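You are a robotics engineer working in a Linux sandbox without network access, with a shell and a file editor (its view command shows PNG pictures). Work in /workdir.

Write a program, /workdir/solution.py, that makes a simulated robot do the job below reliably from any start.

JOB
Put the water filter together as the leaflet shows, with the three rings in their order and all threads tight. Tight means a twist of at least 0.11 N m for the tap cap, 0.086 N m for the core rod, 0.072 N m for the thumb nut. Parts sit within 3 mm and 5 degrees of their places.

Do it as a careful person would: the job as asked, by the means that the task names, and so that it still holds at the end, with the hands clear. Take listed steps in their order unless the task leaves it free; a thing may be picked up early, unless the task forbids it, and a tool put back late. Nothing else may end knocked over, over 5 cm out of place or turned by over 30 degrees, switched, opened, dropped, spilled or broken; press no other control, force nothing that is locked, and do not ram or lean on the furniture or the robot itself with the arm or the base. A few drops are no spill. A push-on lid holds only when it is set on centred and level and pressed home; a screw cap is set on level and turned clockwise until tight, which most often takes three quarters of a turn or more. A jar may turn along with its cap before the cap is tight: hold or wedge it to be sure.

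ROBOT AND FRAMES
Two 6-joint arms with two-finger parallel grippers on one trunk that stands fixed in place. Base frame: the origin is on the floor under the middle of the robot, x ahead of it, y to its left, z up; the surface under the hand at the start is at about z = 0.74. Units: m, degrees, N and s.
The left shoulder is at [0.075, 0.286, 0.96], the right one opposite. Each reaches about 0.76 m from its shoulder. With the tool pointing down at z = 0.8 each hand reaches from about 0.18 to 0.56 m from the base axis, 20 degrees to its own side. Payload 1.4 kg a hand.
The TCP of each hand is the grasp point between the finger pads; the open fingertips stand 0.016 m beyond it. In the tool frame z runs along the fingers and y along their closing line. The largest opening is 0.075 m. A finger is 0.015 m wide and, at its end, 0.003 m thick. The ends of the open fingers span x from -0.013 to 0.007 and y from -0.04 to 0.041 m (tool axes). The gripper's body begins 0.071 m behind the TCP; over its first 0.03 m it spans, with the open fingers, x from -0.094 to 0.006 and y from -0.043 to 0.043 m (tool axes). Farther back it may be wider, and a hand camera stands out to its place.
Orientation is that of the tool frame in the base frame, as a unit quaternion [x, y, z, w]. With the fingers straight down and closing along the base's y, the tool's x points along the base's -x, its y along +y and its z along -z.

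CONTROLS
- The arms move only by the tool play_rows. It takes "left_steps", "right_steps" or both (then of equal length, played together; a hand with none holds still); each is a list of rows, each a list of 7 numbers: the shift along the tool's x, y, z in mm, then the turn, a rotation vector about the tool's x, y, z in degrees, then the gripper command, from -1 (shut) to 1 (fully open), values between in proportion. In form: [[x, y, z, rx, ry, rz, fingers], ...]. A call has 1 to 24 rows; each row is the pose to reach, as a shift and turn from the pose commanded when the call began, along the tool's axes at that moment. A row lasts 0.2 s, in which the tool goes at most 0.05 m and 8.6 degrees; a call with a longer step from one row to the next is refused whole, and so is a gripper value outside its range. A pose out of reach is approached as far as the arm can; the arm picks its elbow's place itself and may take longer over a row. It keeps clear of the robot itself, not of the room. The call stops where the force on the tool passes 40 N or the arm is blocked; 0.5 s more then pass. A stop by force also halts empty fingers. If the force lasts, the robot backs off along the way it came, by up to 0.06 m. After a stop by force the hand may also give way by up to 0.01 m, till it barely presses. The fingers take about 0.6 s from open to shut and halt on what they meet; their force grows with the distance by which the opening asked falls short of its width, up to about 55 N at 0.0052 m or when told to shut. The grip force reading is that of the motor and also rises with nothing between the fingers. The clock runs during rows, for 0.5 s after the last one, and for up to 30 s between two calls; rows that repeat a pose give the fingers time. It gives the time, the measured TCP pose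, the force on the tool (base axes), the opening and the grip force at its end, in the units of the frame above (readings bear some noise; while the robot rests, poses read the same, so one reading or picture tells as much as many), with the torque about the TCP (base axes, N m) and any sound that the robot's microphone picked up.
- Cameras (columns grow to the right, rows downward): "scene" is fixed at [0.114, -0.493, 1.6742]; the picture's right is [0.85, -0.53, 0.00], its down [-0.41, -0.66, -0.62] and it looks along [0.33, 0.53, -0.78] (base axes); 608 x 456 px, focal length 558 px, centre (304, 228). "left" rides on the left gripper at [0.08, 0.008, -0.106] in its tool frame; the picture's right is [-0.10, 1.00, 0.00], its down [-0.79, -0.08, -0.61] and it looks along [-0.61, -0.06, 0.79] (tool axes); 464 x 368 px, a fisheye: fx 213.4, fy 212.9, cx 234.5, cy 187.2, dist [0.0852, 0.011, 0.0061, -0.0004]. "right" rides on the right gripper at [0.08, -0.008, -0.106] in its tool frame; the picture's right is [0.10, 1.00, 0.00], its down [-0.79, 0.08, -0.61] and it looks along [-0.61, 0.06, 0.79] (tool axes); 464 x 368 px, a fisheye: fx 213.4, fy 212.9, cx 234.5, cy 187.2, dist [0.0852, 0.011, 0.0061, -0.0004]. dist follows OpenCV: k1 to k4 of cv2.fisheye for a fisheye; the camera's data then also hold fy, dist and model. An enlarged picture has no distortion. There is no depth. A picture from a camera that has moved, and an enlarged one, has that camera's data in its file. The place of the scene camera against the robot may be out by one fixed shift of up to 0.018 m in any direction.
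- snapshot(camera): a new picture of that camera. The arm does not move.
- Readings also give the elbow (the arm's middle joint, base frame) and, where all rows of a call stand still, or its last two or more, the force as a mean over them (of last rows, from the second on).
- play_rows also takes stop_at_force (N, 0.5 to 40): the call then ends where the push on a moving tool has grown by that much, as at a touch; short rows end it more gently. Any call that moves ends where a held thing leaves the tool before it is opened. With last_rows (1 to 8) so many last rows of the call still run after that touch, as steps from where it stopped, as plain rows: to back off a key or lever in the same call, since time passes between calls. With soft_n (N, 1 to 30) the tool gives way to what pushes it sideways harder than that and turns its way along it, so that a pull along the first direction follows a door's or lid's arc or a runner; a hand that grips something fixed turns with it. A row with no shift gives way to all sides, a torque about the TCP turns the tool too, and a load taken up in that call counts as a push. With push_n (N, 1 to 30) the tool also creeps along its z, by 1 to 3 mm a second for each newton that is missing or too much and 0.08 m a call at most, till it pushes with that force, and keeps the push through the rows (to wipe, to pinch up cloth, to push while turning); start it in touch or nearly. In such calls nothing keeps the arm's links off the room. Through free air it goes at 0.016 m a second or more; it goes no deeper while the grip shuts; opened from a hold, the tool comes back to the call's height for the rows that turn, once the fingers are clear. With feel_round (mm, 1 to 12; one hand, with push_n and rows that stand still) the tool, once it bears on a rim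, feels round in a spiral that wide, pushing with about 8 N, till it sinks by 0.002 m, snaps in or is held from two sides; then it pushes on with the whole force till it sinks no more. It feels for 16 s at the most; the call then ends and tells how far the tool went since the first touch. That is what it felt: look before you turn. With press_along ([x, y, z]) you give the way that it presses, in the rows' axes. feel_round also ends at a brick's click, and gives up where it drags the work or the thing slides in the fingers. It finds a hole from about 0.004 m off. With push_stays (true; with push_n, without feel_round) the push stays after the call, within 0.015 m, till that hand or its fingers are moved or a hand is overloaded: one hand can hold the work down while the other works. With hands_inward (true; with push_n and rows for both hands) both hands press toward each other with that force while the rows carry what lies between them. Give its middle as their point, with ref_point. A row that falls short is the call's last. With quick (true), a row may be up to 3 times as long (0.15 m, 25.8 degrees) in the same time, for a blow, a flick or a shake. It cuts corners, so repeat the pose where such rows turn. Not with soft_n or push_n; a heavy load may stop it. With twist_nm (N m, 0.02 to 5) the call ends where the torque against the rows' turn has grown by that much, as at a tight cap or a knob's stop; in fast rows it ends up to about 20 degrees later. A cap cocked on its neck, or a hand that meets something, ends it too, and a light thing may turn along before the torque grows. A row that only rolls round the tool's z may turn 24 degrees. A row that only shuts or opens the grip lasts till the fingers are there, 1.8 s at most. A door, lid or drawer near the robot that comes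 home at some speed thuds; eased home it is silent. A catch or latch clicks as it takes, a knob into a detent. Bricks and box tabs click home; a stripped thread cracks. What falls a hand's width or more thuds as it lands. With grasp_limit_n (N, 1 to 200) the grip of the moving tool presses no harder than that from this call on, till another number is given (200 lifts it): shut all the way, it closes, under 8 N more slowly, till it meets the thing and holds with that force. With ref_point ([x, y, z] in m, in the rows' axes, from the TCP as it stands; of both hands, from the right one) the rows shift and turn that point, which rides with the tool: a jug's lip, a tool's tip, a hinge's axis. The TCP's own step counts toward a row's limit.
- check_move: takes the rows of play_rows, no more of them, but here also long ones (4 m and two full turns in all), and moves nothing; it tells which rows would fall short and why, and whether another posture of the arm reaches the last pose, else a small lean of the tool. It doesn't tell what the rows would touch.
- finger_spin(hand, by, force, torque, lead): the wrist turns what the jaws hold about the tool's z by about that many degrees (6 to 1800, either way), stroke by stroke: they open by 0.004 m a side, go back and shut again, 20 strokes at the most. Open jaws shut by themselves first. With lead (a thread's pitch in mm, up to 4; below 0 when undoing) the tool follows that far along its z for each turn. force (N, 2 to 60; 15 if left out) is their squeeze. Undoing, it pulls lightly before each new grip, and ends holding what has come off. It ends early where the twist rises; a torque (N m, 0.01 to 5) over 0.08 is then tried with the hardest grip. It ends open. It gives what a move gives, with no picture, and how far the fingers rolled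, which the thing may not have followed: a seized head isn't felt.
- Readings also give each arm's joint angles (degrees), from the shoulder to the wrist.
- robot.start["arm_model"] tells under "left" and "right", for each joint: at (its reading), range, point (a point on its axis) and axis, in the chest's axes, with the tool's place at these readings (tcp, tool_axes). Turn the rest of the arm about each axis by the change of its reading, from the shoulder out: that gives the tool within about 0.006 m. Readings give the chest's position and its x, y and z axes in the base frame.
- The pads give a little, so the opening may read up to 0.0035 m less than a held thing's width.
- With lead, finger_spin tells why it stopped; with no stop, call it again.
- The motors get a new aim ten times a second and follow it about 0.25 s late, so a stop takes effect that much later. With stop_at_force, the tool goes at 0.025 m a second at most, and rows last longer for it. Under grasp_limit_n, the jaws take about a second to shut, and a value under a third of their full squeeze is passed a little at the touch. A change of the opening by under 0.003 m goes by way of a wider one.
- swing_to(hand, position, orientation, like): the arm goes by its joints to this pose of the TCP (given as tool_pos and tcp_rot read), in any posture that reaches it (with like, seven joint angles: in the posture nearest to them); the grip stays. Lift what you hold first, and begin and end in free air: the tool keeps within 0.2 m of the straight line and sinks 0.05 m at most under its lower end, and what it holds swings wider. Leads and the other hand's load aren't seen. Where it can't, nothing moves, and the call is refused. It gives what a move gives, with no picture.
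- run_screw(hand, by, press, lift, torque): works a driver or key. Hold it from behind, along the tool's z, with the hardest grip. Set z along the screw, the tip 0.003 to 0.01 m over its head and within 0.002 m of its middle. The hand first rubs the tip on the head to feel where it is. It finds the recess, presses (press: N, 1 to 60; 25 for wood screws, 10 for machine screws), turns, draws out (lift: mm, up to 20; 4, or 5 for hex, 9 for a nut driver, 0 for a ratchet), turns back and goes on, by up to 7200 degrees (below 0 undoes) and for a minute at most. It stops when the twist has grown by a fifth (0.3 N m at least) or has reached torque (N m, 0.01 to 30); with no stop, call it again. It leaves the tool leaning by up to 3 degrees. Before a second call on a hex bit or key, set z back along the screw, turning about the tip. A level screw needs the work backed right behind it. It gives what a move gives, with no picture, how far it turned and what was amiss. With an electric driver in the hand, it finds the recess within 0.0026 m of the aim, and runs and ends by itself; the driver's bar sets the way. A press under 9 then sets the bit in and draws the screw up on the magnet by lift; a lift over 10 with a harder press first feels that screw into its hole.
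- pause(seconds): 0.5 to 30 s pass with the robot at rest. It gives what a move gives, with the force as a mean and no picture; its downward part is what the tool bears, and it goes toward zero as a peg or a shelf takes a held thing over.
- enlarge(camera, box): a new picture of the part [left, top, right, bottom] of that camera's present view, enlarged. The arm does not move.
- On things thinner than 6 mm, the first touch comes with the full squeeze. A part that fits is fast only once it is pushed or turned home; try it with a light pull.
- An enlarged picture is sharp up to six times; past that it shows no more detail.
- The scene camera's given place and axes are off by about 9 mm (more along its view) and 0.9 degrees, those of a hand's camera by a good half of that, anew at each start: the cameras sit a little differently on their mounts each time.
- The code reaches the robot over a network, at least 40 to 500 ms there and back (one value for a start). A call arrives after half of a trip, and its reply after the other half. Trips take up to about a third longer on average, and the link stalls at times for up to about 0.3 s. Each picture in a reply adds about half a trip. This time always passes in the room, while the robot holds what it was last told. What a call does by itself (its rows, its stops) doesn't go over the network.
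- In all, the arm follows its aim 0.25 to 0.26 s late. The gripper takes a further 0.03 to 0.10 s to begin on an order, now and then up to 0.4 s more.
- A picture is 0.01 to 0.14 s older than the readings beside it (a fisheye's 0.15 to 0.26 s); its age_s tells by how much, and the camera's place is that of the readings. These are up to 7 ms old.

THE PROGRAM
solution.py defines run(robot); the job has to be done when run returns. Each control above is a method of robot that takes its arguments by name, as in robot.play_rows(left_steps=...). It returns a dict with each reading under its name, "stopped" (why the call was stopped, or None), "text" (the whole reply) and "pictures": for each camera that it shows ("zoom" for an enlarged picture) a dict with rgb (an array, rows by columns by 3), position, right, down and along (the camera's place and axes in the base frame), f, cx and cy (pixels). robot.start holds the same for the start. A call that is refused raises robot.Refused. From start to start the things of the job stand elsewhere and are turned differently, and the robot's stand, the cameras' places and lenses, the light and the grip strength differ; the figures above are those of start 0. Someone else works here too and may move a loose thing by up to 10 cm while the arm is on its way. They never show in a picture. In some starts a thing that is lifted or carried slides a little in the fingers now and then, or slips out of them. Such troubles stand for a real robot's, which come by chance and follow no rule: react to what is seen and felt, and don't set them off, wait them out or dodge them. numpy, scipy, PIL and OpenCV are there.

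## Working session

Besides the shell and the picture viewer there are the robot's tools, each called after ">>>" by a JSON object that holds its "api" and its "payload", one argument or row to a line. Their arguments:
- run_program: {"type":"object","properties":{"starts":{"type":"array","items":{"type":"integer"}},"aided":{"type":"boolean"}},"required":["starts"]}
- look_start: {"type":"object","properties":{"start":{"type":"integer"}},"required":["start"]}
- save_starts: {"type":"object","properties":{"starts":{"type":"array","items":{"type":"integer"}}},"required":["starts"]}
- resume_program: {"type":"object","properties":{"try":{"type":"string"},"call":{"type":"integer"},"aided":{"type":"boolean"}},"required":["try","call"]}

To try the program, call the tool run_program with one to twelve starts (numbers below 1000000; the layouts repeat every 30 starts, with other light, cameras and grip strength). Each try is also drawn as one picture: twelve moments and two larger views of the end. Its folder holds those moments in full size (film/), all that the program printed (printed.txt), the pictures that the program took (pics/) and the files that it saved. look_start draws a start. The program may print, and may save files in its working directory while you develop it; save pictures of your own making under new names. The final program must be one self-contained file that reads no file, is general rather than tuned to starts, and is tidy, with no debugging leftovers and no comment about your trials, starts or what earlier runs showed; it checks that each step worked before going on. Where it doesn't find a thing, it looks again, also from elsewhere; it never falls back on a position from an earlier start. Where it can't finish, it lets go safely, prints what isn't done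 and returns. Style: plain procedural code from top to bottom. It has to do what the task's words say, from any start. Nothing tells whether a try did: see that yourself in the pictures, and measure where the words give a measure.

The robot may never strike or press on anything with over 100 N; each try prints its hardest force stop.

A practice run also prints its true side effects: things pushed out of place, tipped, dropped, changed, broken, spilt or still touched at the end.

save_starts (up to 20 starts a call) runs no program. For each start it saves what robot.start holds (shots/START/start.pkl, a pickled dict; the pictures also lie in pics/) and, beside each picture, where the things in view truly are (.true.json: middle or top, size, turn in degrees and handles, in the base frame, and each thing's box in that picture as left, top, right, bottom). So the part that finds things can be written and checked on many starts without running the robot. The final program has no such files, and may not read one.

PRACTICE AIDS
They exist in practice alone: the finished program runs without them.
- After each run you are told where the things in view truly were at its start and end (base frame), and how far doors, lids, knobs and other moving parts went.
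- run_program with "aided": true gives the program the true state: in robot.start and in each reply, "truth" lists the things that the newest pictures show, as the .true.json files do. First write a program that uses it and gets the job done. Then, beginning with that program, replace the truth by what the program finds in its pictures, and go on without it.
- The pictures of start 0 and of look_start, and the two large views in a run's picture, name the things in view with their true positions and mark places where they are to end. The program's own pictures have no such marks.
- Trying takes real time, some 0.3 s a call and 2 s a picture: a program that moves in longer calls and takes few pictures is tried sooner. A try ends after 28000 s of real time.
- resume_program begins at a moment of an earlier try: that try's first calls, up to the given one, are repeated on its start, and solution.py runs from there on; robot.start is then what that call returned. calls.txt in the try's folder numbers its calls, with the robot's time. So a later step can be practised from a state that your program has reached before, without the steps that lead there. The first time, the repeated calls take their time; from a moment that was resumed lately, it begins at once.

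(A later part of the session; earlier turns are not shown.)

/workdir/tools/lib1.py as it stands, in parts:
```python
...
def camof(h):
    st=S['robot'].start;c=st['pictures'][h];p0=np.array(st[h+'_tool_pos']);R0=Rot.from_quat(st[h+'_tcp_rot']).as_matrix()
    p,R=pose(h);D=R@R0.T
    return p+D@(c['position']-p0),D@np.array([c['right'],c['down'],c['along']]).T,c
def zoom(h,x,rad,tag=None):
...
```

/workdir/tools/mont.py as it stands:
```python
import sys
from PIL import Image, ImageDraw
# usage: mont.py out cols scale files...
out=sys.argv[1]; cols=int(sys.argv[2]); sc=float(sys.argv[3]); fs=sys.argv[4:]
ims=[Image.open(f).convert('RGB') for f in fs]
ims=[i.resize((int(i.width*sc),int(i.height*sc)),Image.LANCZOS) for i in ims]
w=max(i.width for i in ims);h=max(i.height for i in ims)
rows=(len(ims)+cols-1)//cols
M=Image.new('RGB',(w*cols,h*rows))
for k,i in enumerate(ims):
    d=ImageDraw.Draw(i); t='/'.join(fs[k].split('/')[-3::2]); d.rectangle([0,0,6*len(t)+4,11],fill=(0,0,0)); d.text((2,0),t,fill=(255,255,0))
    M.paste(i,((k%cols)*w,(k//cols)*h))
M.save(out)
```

>>> {"api": "run_program", "payload": {
  "starts": [11,7],
  "aided": true
}}

```text
start 11: the program ran to its end; ended at 15 s after 26 calls; force stops 0; side effects: none; picture: runs/005_start11/film.png
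truly, at the start (base frame, m): lower tank middle [0.417, 0.029, 0.823], turned -89.0 degrees; tap plunger middle [0.315, -0.43, 0.758], turned -121.0 degrees; filter deck middle [0.306, 0.288, 0.755], turned 71.0 degrees; gasket middle [0.241, -0.031, 0.744], turned -92.0 degrees; mineral ring middle [0.426, -0.163, 0.754], turned 21.0 degrees; sand ring middle [0.385, -0.245, 0.754], turned 13.0 degrees; carbon ring middle [0.328, -0.114, 0.754], turned 24.0 degrees; ceramic sleeve middle [0.592, -0.293, 0.772], turned -137.0 degrees; end plate middle [0.248, 0.054, 0.744], turned 129.0 degrees; upper tank middle [0.46, 0.373, 0.803], turned -90.0 degrees; filter lid middle [0.46, 0.217, 0.762], turned -90.0 degrees; tap cap middle [0.415, -0.398, 0.753], turned -66.0 degrees; core rod middle [0.485, -0.283, 0.787], turned 90.0 degrees; thumb nut middle [0.492, -0.142, 0.754], turned -88.0 degrees; grey tray middle [0.385, -0.205, 0.746], turned -90.0 degrees; green tray middle [0.385, 0.295, 0.746], turned -90.0 degrees
truly, at the end (base frame, m): lower tank middle [0.417, 0.029, 0.823], turned -89.0 degrees; tap plunger middle [0.315, -0.43, 0.758], turned -121.0 degrees; filter deck middle [0.306, 0.288, 0.755], turned 71.0 degrees; gasket middle [0.241, -0.031, 0.744], turned -92.0 degrees; mineral ring middle [0.426, -0.163, 0.754], turned 21.0 degrees; sand ring middle [0.385, -0.245, 0.754], turned 13.0 degrees; carbon ring middle [0.328, -0.114, 0.754], turned 24.0 degrees; ceramic sleeve middle [0.592, -0.293, 0.772], turned -137.0 degrees; end plate middle [0.248, 0.054, 0.744], turned 129.0 degrees; upper tank middle [0.46, 0.373, 0.803], turned -90.0 degrees; filter lid middle [0.46, 0.217, 0.762], turned -90.0 degrees; tap cap middle [0.415, -0.398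, 0.753], turned -66.0 degrees; core rod middle [0.485, -0.283, 0.787], turned 90.0 degrees; thumb nut middle [0.492, -0.142, 0.754], turned -88.0 degrees; green tray middle [0.385, 0.295, 0.746], turned -90.0 degrees; red baby t-shirt middle [0.673, 0.517, 0.76], its own corners (two of the hem, then the upper outer ends) [[0.629, 0.538, 0.741], [0.661, 0.534, 0.742], [0.611, 0.547, 0.743], [0.704, 0.463, 0.741]], the middle of its top edge [0.681, 0.586, 0.742], 28% lying open

start 7: the program crashed; ended at 15 s after 23 calls; force stops 0; side effects: none; picture: runs/005_start7/film.png
truly, at the start (base frame, m): lower tank middle [0.533, -0.028, 0.823], turned -98.0 degrees; tap plunger middle [0.399, -0.208, 0.762], turned -76.0 degrees; filter deck middle [0.41, 0.167, 0.755], turned -90.0 degrees; gasket middle [0.383, -0.307, 0.748], turned -111.0 degrees; mineral ring middle [0.473, -0.255, 0.754], turned -90.0 degrees; sand ring middle [0.355, -0.453, 0.75], turned 76.0 degrees; carbon ring middle [0.7, -0.299, 0.75], turned 80.0 degrees; ceramic sleeve middle [0.366, -0.038, 0.772], turned 120.0 degrees; end plate middle [0.426, 0.315, 0.748], turned -157.0 degrees; upper tank middle [0.572, 0.318, 0.803], turned -177.0 degrees; filter lid middle [0.56, 0.167, 0.762], turned -90.0 degrees; tap cap middle [0.562, -0.16, 0.757], turned -6.0 degrees; core rod middle [0.585, -0.333, 0.787], turned 90.0 degrees; thumb nut middle [0.482, -0.359, 0.754], turned -153.0 degrees; grey tray middle [0.485, -0.255, 0.746], turned -90.0 degrees; green tray middle [0.485, 0.245, 0.746], turned -90.0 degrees
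truly, at the end (base frame, m): lower tank middle [0.533, -0.028, 0.823], turned -98.0 degrees; tap plunger middle [0.399, -0.208, 0.762], turned -76.0 degrees; filter deck middle [0.41, 0.167, 0.755], turned -90.0 degrees; gasket middle [0.383, -0.307, 0.748], turned -111.0 degrees; mineral ring middle [0.473, -0.255, 0.754], turned -90.0 degrees; sand ring middle [0.355, -0.453, 0.75], turned 76.0 degrees; carbon ring middle [0.7, -0.299, 0.75], turned 80.0 degrees; ceramic sleeve middle [0.366, -0.038, 0.772], turned 120.0 degrees; end plate middle [0.426, 0.315, 0.748], turned -157.0 degrees; upper tank middle [0.572, 0.318, 0.803], turned -177.0 degrees; filter lid middle [0.56, 0.167, 0.762], turned -90.0 degrees; tap cap middle [0.562, -0.16, 0.757], turned -6.0 degrees; core rod middle [0.585, -0.333, 0.787], turned 90.0 degrees; thumb nut middle [0.482, -0.359, 0.754], turned -153.0 degrees; green tray middle [0.485, 0.245, 0.746], turned -90.0 degrees; red baby t-shirt middle [0.773, 0.467, 0.76], its own corners (two of the hem, then the upper outer ends) [[0.729, 0.488, 0.741], [0.761, 0.484, 0.742], [0.711, 0.497, 0.743], [0.804, 0.413, 0.741]], the middle of its top edge [0.781, 0.536, 0.742], 28% lying open
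Traceback (most recent call last):
  File "solution.py", line 120, in run
    t=S['T'][n];zoom('left',np.array(t['centre']),max(t['size'])*.6+.01,n)
                ~~~~^^^^^^^^^^^^^^^^^^^^^^^^^^^^^^^^^^^^^^^^^^^^^^^^^^^^^^
  File "solution.py", line 88, in zoom
    return call('enlarge',tag,camera=h,box=[int(round(t)) for t in b])
  File "solution.py", line 40, in call
    r=getattr(S['robot'],name)(**kw)
Refused: -11 is not a number from 0 to 464
```

```bash
cd /workdir && ls runs/005_start11/pics/*png | xargs -n1 basename | tr '\n' ' '; python3 tools/mont.py tmp/m.png 4 0.8 $(ls runs/005_start11/pics/*zoom.png | head -12);python3 tools/mont.py tmp/m2.png 3 1.2 $(ls runs/005_start11/pics/*zoom.png | tail -6)
```

```text
000_left.png 000_right.png 000_scene.png 003_zoom.png 004_zoom.png 006_zoom.png 007_zoom.png 008_zoom.png 009_zoom.png 010_zoom.png 011_zoom.png 012_zoom.png 013_zoom.png 014_zoom.png 015_zoom.png 017_zoom.png 018_zoom.png 019_zoom.png 020_right.png 025_zoom.png 026_zoom.png 027_zoom.png 028_left.png 
```

View /workdir/tmp/m.png

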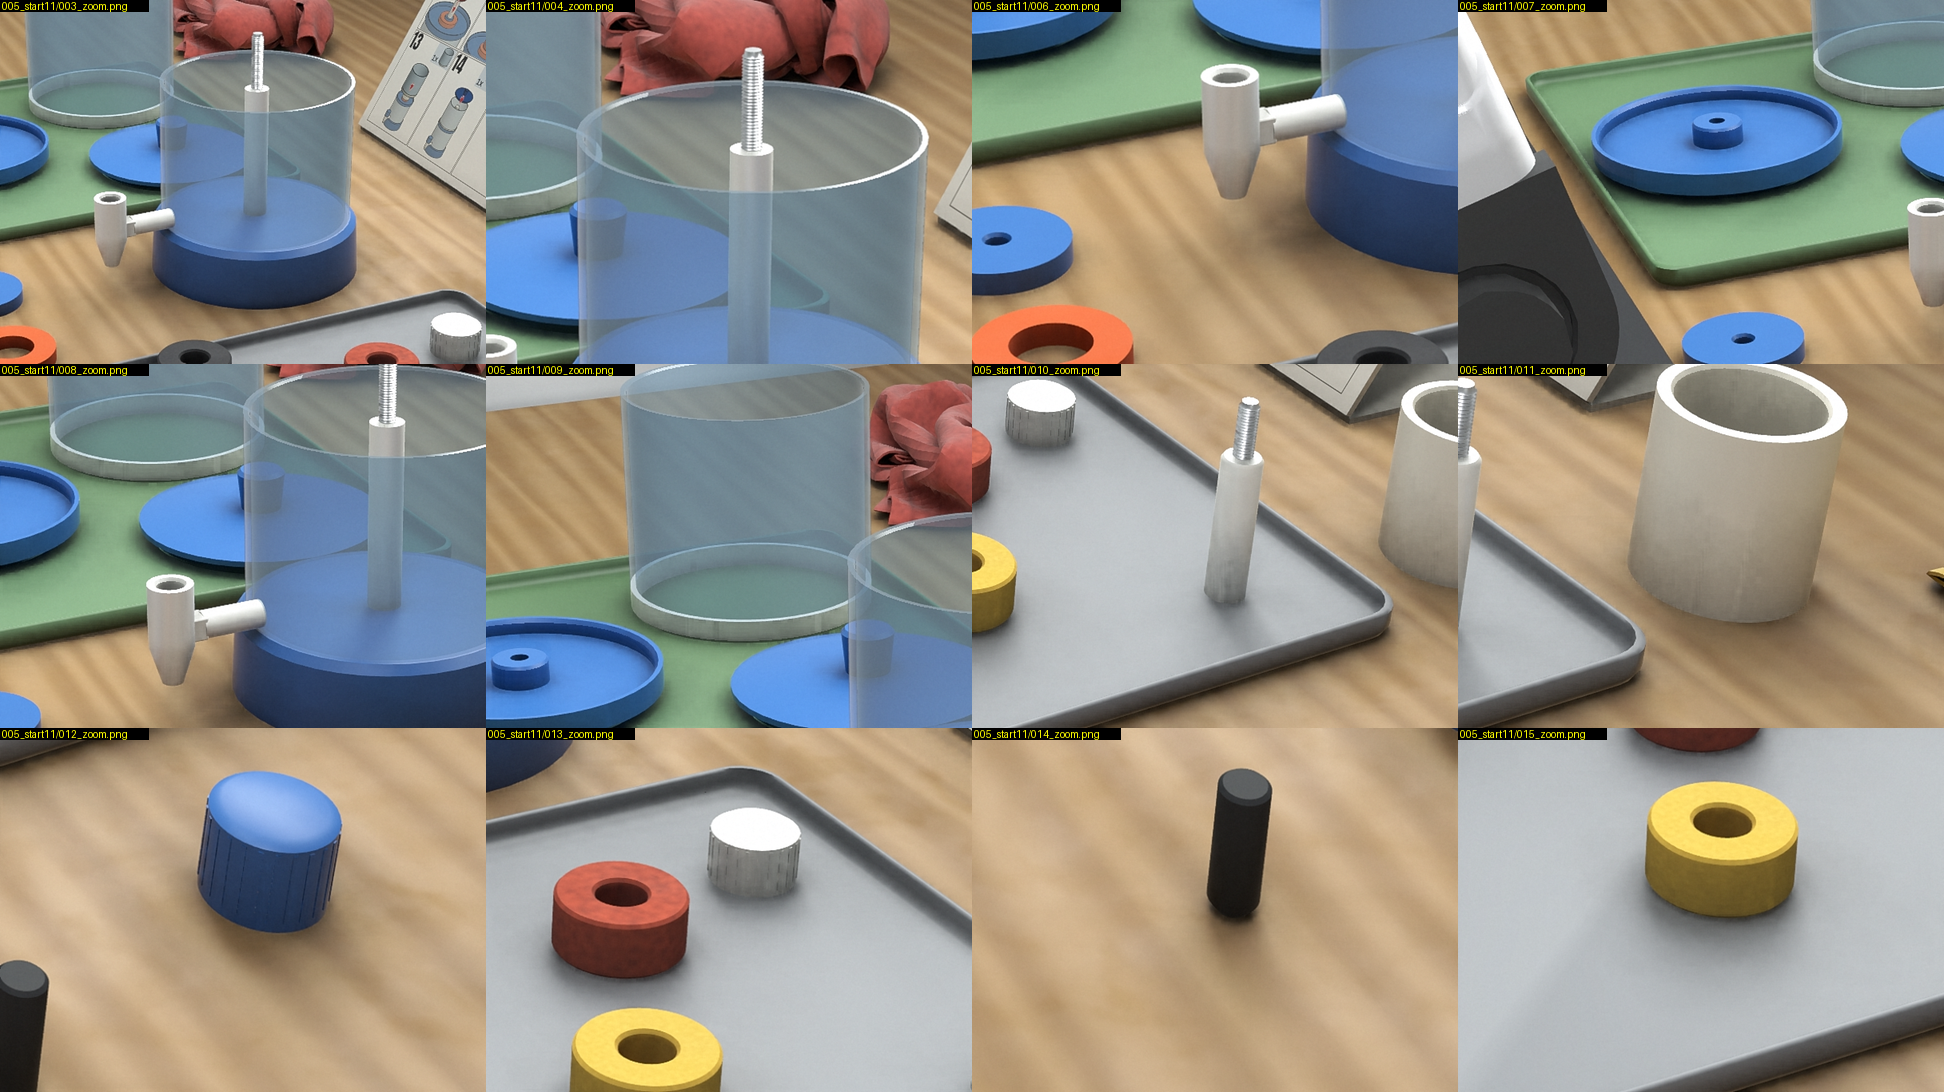

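View /workdir/tmp/m2.png

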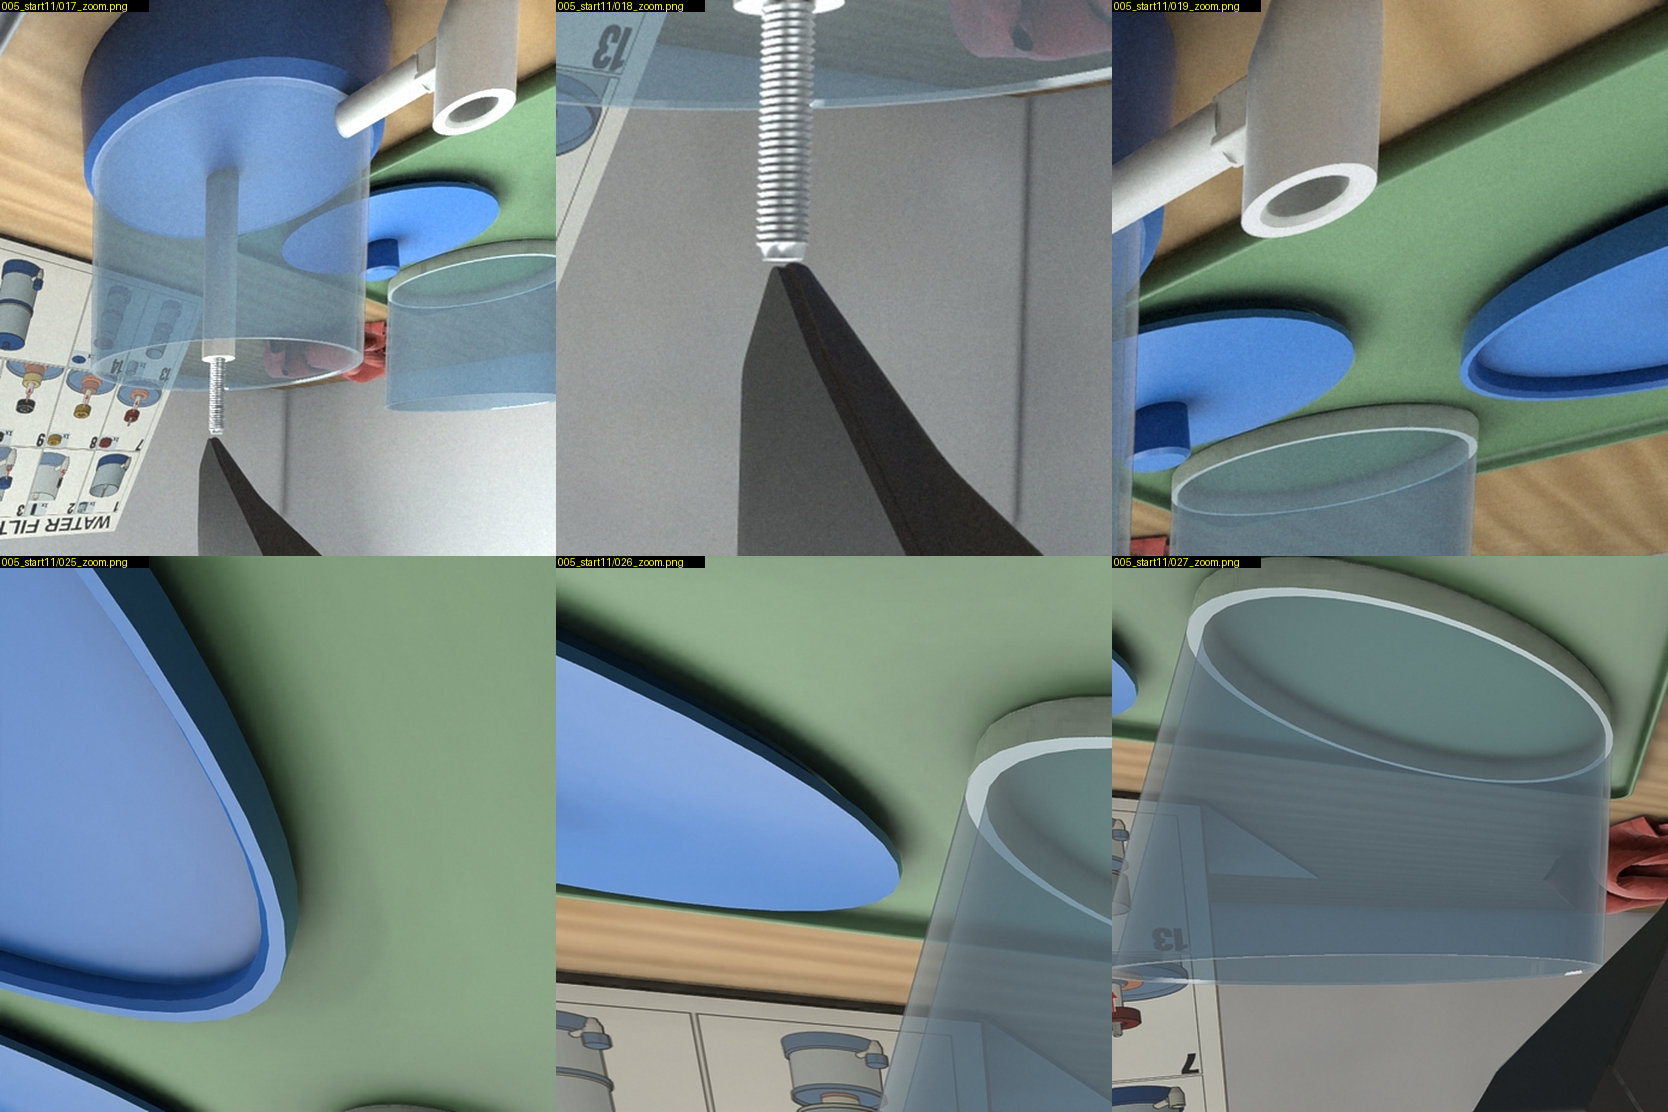

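```bash
cd /workdir
mkdir -p src && cat > src/shapes.py <<'EOF'
# Half sections of the parts as (radius, height) in mm; all of them are round.
RING = [(10, 0), (21, 0), (22, 1), (22, 19), (21, 20), (10, 20), (9, 19), (9, 1), (10, 0)]
SECTION = {
    "plunger": [(0, 0), (4, 0), (6, 3), (6, 35), (5, 36), (0, 36)],
    "cap": [(0, 0), (15.6, 0), (15.6, 25), (14, 27), (0, 27)],
    "nut": [(0, 0), (14.6, 0), (14.6, 19), (13, 20), (0, 20)],
    "rod": [(0, 0), (8, 0), (8, 62), (7, 63), (4, 63), (4, 85), (3, 86), (0, 86)],
    "mineral": RING, "sand": RING, "carbon": RING,
    "gasket": [(14.5, 0), (28, 0), (28, 9), (14.5, 9), (14.5, 0)],
    "plate": [(5.5, 0), (28, 0), (28, 9), (5.5, 9), (5.5, 0)],
    "sleeve": [(24, 0), (28, 0), (28, 65), (24, 65), (23, 63), (23, 2), (24, 0)],
    "deck": [(5, 0), (60, 0), (60, 6), (69.5, 6), (69.5, 18), (67.5, 18), (66, 15), (66, 9), (13, 9), (13, 21),
             (12, 22), (4.5, 22), (4.5, 2), (5, 0)],
    "lid": [(0, 0), (60, 0), (60, 8), (67, 8), (67, 11), (10, 17), (12, 34), (10, 37), (0, 37)],
    "foot": [(60, 0), (65, 0), (65, 10), (60, 10), (60, 0)],
    "upper wall": [(65, 10), (65, 118), (62, 118)],
    "base": [(0, 0), (72, 0), (72, 36), (66, 40), (8, 40), (8, 131), (4, 131), (4, 166), (3, 167), (0, 167)],
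    "lower wall": [(65, 40), (65, 135), (62, 135)],
    "tap": [(0, 18), (5, 18), (11, 38), (11, 70), (8, 70), (6.6, 68), (6.6, 45), (0, 45)],
}
CLEAR = ("upper wall", "lower wall")
EOF
cat > src/vision.py <<'EOF'
import numpy as np, cv2
from scipy.spatial.transform import Rotation
from shapes import *

def turn(v):
    return cv2.Rodrigues(np.asarray(v, float))[0]

def turn_of(R):
    return Rotation.from_matrix(R).as_rotvec()

def unit(v):
    return v / np.linalg.norm(v, axis=-1, keepdims=True)

def as_view(pic):
    R = Rotation.from_matrix(np.array([pic["right"], pic["down"], pic["along"]]).T).as_matrix()
    fish = pic.get("model") == "fisheye"
    return {"rgb": np.ascontiguousarray(pic["rgb"]), "p": 1000 * np.array(pic["position"]), "R": R,
            "f": np.array([pic["f"], pic.get("fy", pic["f"])]),
            "c": np.array([pic["cx"], pic["cy"]]) - 0.5, "dist": pic["dist"] if fish else None}

def project(view, X):
    v = (X - view["p"]) @ view["R"]
    if view["dist"] is None:
        return v[..., :2] / np.maximum(v[..., 2:], 1e-3) * view["f"] + view["c"]
    side = np.hypot(v[..., 0], v[..., 1]) + 1e-9
    t = np.arctan2(side, v[..., 2])
    bent = t * np.polyval([*view["dist"][::-1], 1], t * t)
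    return v[..., :2] * (bent / side)[..., None] * view["f"] + view["c"]

def sample(image, uv):
    uv = np.asarray(uv, np.float32)
    flat = uv.reshape(len(uv), -1, 2)
    out = cv2.remap(image, flat[..., 0], flat[..., 1], cv2.INTER_LINEAR, borderMode=cv2.BORDER_REPLICATE)
    return out.reshape(uv.shape[:-1] + image.shape[2:])

def hidden(model, X, eye, slack=0.15):
    """Which points (model frame) the model's solid pieces hide from the eye."""
    out = np.zeros(len(X), bool)
    d = unit(eye - X)
    for name, at in model:
        if name in CLEAR:
            continue
        s = np.array(SECTION[name], float)
        r0, z0, dr, dz = s[:-1, 0], s[:-1, 1], np.diff(s[:, 0]), np.diff(s[:, 1])
        x = X - at
        xx, xd, dd = ((a[:, :2] * b[:, :2]).sum(1)[:, None] for a, b in ((x, x), (x, d), (d, d)))
        flat = np.abs(dz) < 1e-6
        with np.errstate(all="ignore"):
            t = (z0[flat] - x[:, 2:]) / d[:, 2:]
            along = (np.sqrt(xx + 2 * t * xd + t * t * dd) - r0[flat]) / dr[flat]
            out |= ((t > slack) & (along > 0) & (along < 1)).any(1)
            k = dr[~flat] / dz[~flat]
            r = r0[~flat] + k * (x[:, 2:] - z0[~flat])
            a, b, c = dd - (k * d[:, 2:]) ** 2, xd - r * k * d[:, 2:], xx - r * r
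            root = np.sqrt(b * b - a * c)
            for t in ((-b - root) / a, (-b + root) / a):
                along = (x[:, 2:] + t * d[:, 2:] - z0[~flat]) / dz[~flat]
                out |= ((t > slack) & (along >= 0) & (along <= 1)).any(1)
    return out

def outline(model, eye, step):
    """Points and tangents (model frame) of the edges that the eye sees, about step mm apart."""
    X, T, ID = [], [], []
    for m, (name, at) in enumerate(model):
        s = SECTION[name]
        e = eye - at
        for i, (r, z) in enumerate(s[:-1] if s[0] == s[-1] else s):
            if r > 0:
                a = np.linspace(0, 2 * np.pi, max(8, int(2 * np.pi * r / step)), endpoint=False)
                X.append(np.c_[r * np.cos(a), r * np.sin(a), 0 * a + z] + at)
                T.append(np.c_[-np.sin(a), np.cos(a), 0 * a])
                ID.append(np.c_[0*a+m,0*a+i,0*a,a])
        for i, ((r0, z0), (r1, z1)) in enumerate(zip(s, s[1:])):
            if z1 - z0 > step:
                graze = (r0 + (r1 - r0) * (e[2] - z0) / (z1 - z0)) / (np.hypot(e[0], e[1]) + 1e-9)
                for side in (-1, 1) if abs(graze) < 1 else ():
                    a = np.arctan2(e[1], e[0]) + side * np.arccos(graze)
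                    ends = np.array([[r * np.cos(a), r * np.sin(a), z] for r, z in ((r0, z0), (r1, z1))])
                    n = max(1, int(np.linalg.norm(np.cross(ends[1] - ends[0], unit(e - ends[0]))) / step))
                    t = (np.arange(n) + 0.5) / n
                    X.append(ends[0] + t[:, None] * (ends[1] - ends[0]) + at)
                    T.append(np.tile(unit(ends[1] - ends[0]), (n, 1)))
                    ID.append(np.c_[0*t+m,0*t+i,t,0*t+a])
    X, T, ID = np.vstack(X), np.vstack(T), np.vstack(ID)
    seen = ~hidden(model, X, eye)
    return X[seen], T[seen], ID[seen]

def model_edges(view, model, p, R, covers=(), spacing=5.0):
    """The model's visible edge points with their pixels and normals."""
    eye = (view["p"] - p) @ R
    X, T, ID = outline(model, eye, spacing * np.linalg.norm(eye-model[0][1]) / view["f"][0])
    W = X @ R.T + p
    uv = project(view, W)
    n = unit(project(view, W + 0.05 * T @ R.T) - uv + 1e-12)[:, ::-1] * [1, -1]
    keep = np.all((uv > 3) & (uv < np.array(view["rgb"].shape[1::-1]) - 4), axis=1)
    for other, q, Q in covers:
        keep &= ~hidden(other, (W - q) @ Q, (view["p"] - q) @ Q)
    if "mask" in view and len(uv):
        keep &= sample(view["mask"], uv) == 0
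    return X[keep], uv[keep], n[keep], ID[keep]

def edges_near(view, uv, n, reach):
    """Offsets and strengths of the picture's edges along each normal."""
    if "soft" not in view:
        view["soft"] = cv2.GaussianBlur(view["rgb"].astype(np.float32), (0, 0), 0.8)
    offs = np.arange(-reach - 2, reach + 3.0)
    line = uv[:, None] + offs[None, :, None] * n[:, None]
    side = (n[:, ::-1] * [1, -1])[:, None]
    colour = sum(sample(view["soft"], line + k * side) for k in (-1.5, 0, 1.5)) / 3
    g = np.linalg.norm(colour[:, 2:] - colour[:, :-2], axis=2) / 2
    a, b, c = g[:, :-2], g[:, 1:-1], g[:, 2:]
    peak = (b > a) & (b >= c) & (b > 1.5) & (b > 0.3 * cv2.dilate(g, np.ones((1, 9)))[:, 1:-1])
    where = offs[2:-2] + np.where(peak, 0.5 * (a - c) / np.minimum(a - 2 * b + c, -1e-6), 0)
    return where, np.where(peak, b * b / (b * b + 36), 0)

def fit(views, model, p, R, shift=10.0, tilt=3.0, widths=(5, 3, 2, 1.2, 0.8), covers=(), prior=None, spin=None, spacing=5.0):
    """Pose at which the model's edges lie on the pictures' edges; shift (mm) and tilt (degrees) say how well it was known."""
    p0, R0 = prior or (p, R)
    known = np.diag(1 / np.r_[np.ones(3) * shift, np.radians([tilt, tilt, spin or tilt])] ** 2)
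    for width in widths:
        found = []
        for view in views:
            X, uv, n, ID = model_edges(view, model, p, R, covers, spacing)
            if len(X):
                found.append((view, X, uv, n, *edges_near(view, uv, n, int(3 * width + 2)), ID))
        if not found:
            return {"p": p, "R": R, "score": 0.0, "count": 0}
        for _ in range(4):
            H, b, hits = known.copy(), known @ np.r_[p0 - p, turn_of(R0 @ R.T)], []
            dbg=[]
            for view, X, uv, n, where, strength, ID in found:
                arm = X @ R.T
                now = project(view, arm + p)
                grad = np.stack([((project(view, arm + p + 0.01 * e) - now) * n).sum(1) * 100 for e in np.eye(3)], 1)
                J = np.c_[grad, np.cross(arm, grad)]
                miss = where - ((now - uv) * n).sum(1)[:, None]
                like = strength * np.exp(-0.5 * (miss / width) ** 2)
                total = like.sum(1)
                w = total / (total + 0.25) / (2 * width + 1) ** 2
                res = (like * miss).sum(1) / (total + 1e-9)
                H += J.T @ (J * w[:, None])
                b += J.T @ (w * res)
                hits.append(like.max(1))
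                dbg.append(dict(J=J,grad=grad,w=w,res=res,ID=ID,uv=now,hit=hits[-1],view=view))
            d = np.linalg.solve(H, b)
            p, R = p + d[:3], turn(d[3:]) @ R
    hits = np.concatenate(hits)
    return {"p": p, "R": R, "score": hits.mean(), "count": len(hits), "cov": np.linalg.inv(H), "dbg":dbg}

def aimed(view, target, half, size):
    """The picture as an ideal camera at the same place would take it, looking at target with half mm to each side."""
    z = unit(target - view["p"])
    x = unit(np.cross(view["R"][:, 1], z))
    R = np.c_[x, np.cross(z, x), z]
    f = size / 2 / half * np.linalg.norm(target - view["p"])
    c = (size - 1) / 2
    u, v = np.meshgrid((np.arange(size) - c) / f, (np.arange(size) - c) / f)
    uv = project(view, view["p"] + 100 * np.dstack([u, v, np.ones_like(u)]) @ R.T)
    mask = np.any((uv < 0) | (uv > np.array(view["rgb"].shape[1::-1]) - 1), axis=2)
    if "mask" in view:
        mask |= sample(view["mask"], uv) > 0
    rgb = cv2.GaussianBlur(view["rgb"], (0, 0), max(0.3, 0.4 * view["f"][0] / f))
    return {"rgb": sample(rgb, uv), "p": view["p"], "R": R, "f": np.array([f, f]), "c": np.array([c, c]),
            "dist": None, "mask": mask.astype(np.uint8)}

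def extent(model):
    """Middle and radius of a ball around the model."""
    pts = np.array([at + np.array([r * a, r * b, z]) for name, at in model for r, z in SECTION[name]
                    for a, b in ((1, 0), (-1, 0), (0, 1), (0, -1))])
    middle = (pts.min(0) + pts.max(0)) / 2
    return middle, np.linalg.norm(pts - middle, axis=1).max()

def search(view, model, p, R, reach, covers=(), depths=(0,)):
    """The place within reach mm across the line of sight where the model's outline matches best."""
    middle, radius = extent(model)
    target = p + R @ middle
    half = 1.15 * radius + reach
    size = int(min(360, 2 * half / radius * 55))
    small = aimed(view, target, half, size)
    soft = cv2.GaussianBlur(small["rgb"].astype(np.float32), (0, 0), 0.8)
    gx, gy = (cv2.Sobel(soft, cv2.CV_32F, a, 1 - a) / 8 for a in (1, 0))
    xx, yy, xy = (gx * gx).sum(2), (gy * gy).sum(2), (gx * gy).sum(2)
    gain = (small["mask"] == 0) / (xx + yy + 30 + 0.5 * cv2.dilate(xx + yy, np.ones((3, 3))))
    field = [cv2.GaussianBlur((g * gain).astype(np.float32), (0, 0), 1.0) for g in (xx - yy, 2 * xy)]
    m = int(reach * size / 2 / half) + 1
    field = [cv2.copyMakeBorder(g, m, m, m, m, cv2.BORDER_CONSTANT) for g in field]
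    best = (-1, p)
    for depth in depths:
        q = p + depth * small["R"][:, 2]
        _, uv, n, _ = model_edges({k: v for k, v in small.items() if k != "mask"}, model, q, R, covers, 1.5)
        score = 0
        for g, part in zip(field, (n[:, 0] ** 2 - n[:, 1] ** 2, 2 * n[:, 0] * n[:, 1])):
            stamp = np.zeros((size, size), np.float32)
            np.add.at(stamp, tuple(np.rint(uv).astype(int).T[::-1]), part / max(len(uv), 1))
            score = score + cv2.matchTemplate(g, stamp, cv2.TM_CCORR)
        _, top, _, at = cv2.minMaxLoc(score)
        if top > best[0]:
            far = np.linalg.norm(target - view["p"]) + depth
            best = (top, q + small["R"][:, :2] @ (np.array(at) - m) * far / small["f"][0])
    return best[1]
EOF
cat > tools/cal0.py <<'EOF'
import sys;sys.path[:0]=['src','tools']
from vision import *
import pickle,glob,json
from PIL import Image
np.set_printoptions(precision=2,suppress=True,linewidth=200)
NM={'tap plunger':'plunger','tap cap':'cap','thumb nut':'nut','core rod':'rod','mineral ring':'mineral','sand ring':'sand','carbon ring':'carbon','gasket':'gasket','end plate':'plate','ceramic sleeve':'sleeve','filter deck':'deck','filter lid':'lid'}
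Z=np.zeros(3)
TAP=[107.]
def body(t):
    n=t['name'];p=np.array(t['centre'])*1000;p[2]=t['foot_top_z'][0]*1000
    if n in NM:return [(NM[n],Z)],p,np.eye(3)
    if n=='upper tank':return [('foot',Z),('upper wall',Z)],p,np.eye(3)
    if n=='lower tank':
        R=turn([0,0,np.radians(t['yaw']-90)]);return [('base',Z),('lower wall',Z),('tap',np.array([TAP[0],0,0]))],p-23*R[:,0],R
def load(run):
    L=pickle.load(open(run+'/log.pkl','rb'));fs=[f for f in sorted(glob.glob(run+'/pics/*.png')) if '/000_' not in f]
    P=[l for l in L if l[3]];assert len(P)==len(fs)
    T={}
    for l in L:
        for x in l[2].get('truth',[]):T[x['name']]=x
    out=[];k=0;last=None
    for l in L:
        if 'left_tool_pos' in l[2]:last=l[2]
        if l[3]:
            pic=dict(list(l[3].values())[0]);pic['rgb']=np.array(Image.open(fs[k]).convert('RGB'));v=as_view(pic);v.update(tag=l[5],cam=l[1]['camera'],file=fs[k],read=last);out.append(v);k+=1
    return out,T
def draw(r,sc=1,i=0):
    d=r['dbg'][i];im=cv2.resize(d['view']['rgb'],None,fx=sc,fy=sc,interpolation=cv2.INTER_CUBIC)
    for u,h in zip(d['uv'],d['hit']):
        cv2.circle(im,tuple(np.rint(((u+.5)*sc-.5)*16).astype(int)),14,(0,255,0) if h>.3 else (255,0,0),-1,cv2.LINE_AA,4)
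    return im
def mont(ims,cols,fn='tmp/m.png'):
    h=max(i.shape[0] for i in ims);w=max(i.shape[1] for i in ims);M=np.zeros((h*((len(ims)+cols-1)//cols),w*cols,3),np.uint8)
    for k,i in enumerate(ims):M[k//cols*h:k//cols*h+i.shape[0],k%cols*w:k%cols*w+i.shape[1]]=i
    Image.fromarray(M).save(fn)
if __name__=='__main__':
    ims=[]
    V,T=load('runs/005_start11')
    for v in V[:12]:
        if v['tag'] in('stud',):continue
        m,p,R=body(T[v['tag'] if v['tag']!='tap' else 'lower tank'])
        if v['tag']=='tap':m=m[2:]
        q=search(v,m,p,R,30);r=fit([v],m,q,R,shift=3,tilt=.3)
        print(v['tag'],r['p']-p,r['score'])
        c,rad=extent(m);a=aimed(v,r['p']+R@c,rad*1.05,450)
        X,uv,n,_=model_edges(a,m,r['p'],r['R'],spacing=9)
        ims.append(draw({'dbg':[dict(view=a,uv=uv,hit=np.zeros(len(uv)))]}))
    mont(ims,4)
EOF
time python3 tools/cal0.py
```

```text
lower tank [ 7.89  0.03 23.33] 0.4910990284250779
tap [ 8.75  7.74 19.35] 0.4224889364088236
filter deck [10.72  2.91 24.3 ] 0.6087874692309578
filter lid [11.09  3.25 23.29] 0.36838902056688094
upper tank [12.83  3.8  27.47] 0.4603356689183445
core rod [ 9.72  3.57 16.92] 0.6055704130045554
ceramic sleeve [ 4.68 -3.66 23.35] 0.6657543668402388
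tap cap [ 9.52  4.64 13.03] 0.3593418959424029
thumb nut [10.82  3.8  19.07] 0.239654912856536
tap plunger [ 6.66  3.87 13.47] 0.6499608382189938
sand ring [ 5.99  1.26 19.53] 0.6080994668454054
real	0m2.338s
user	0m2.219s
sys	0m0.233s
```

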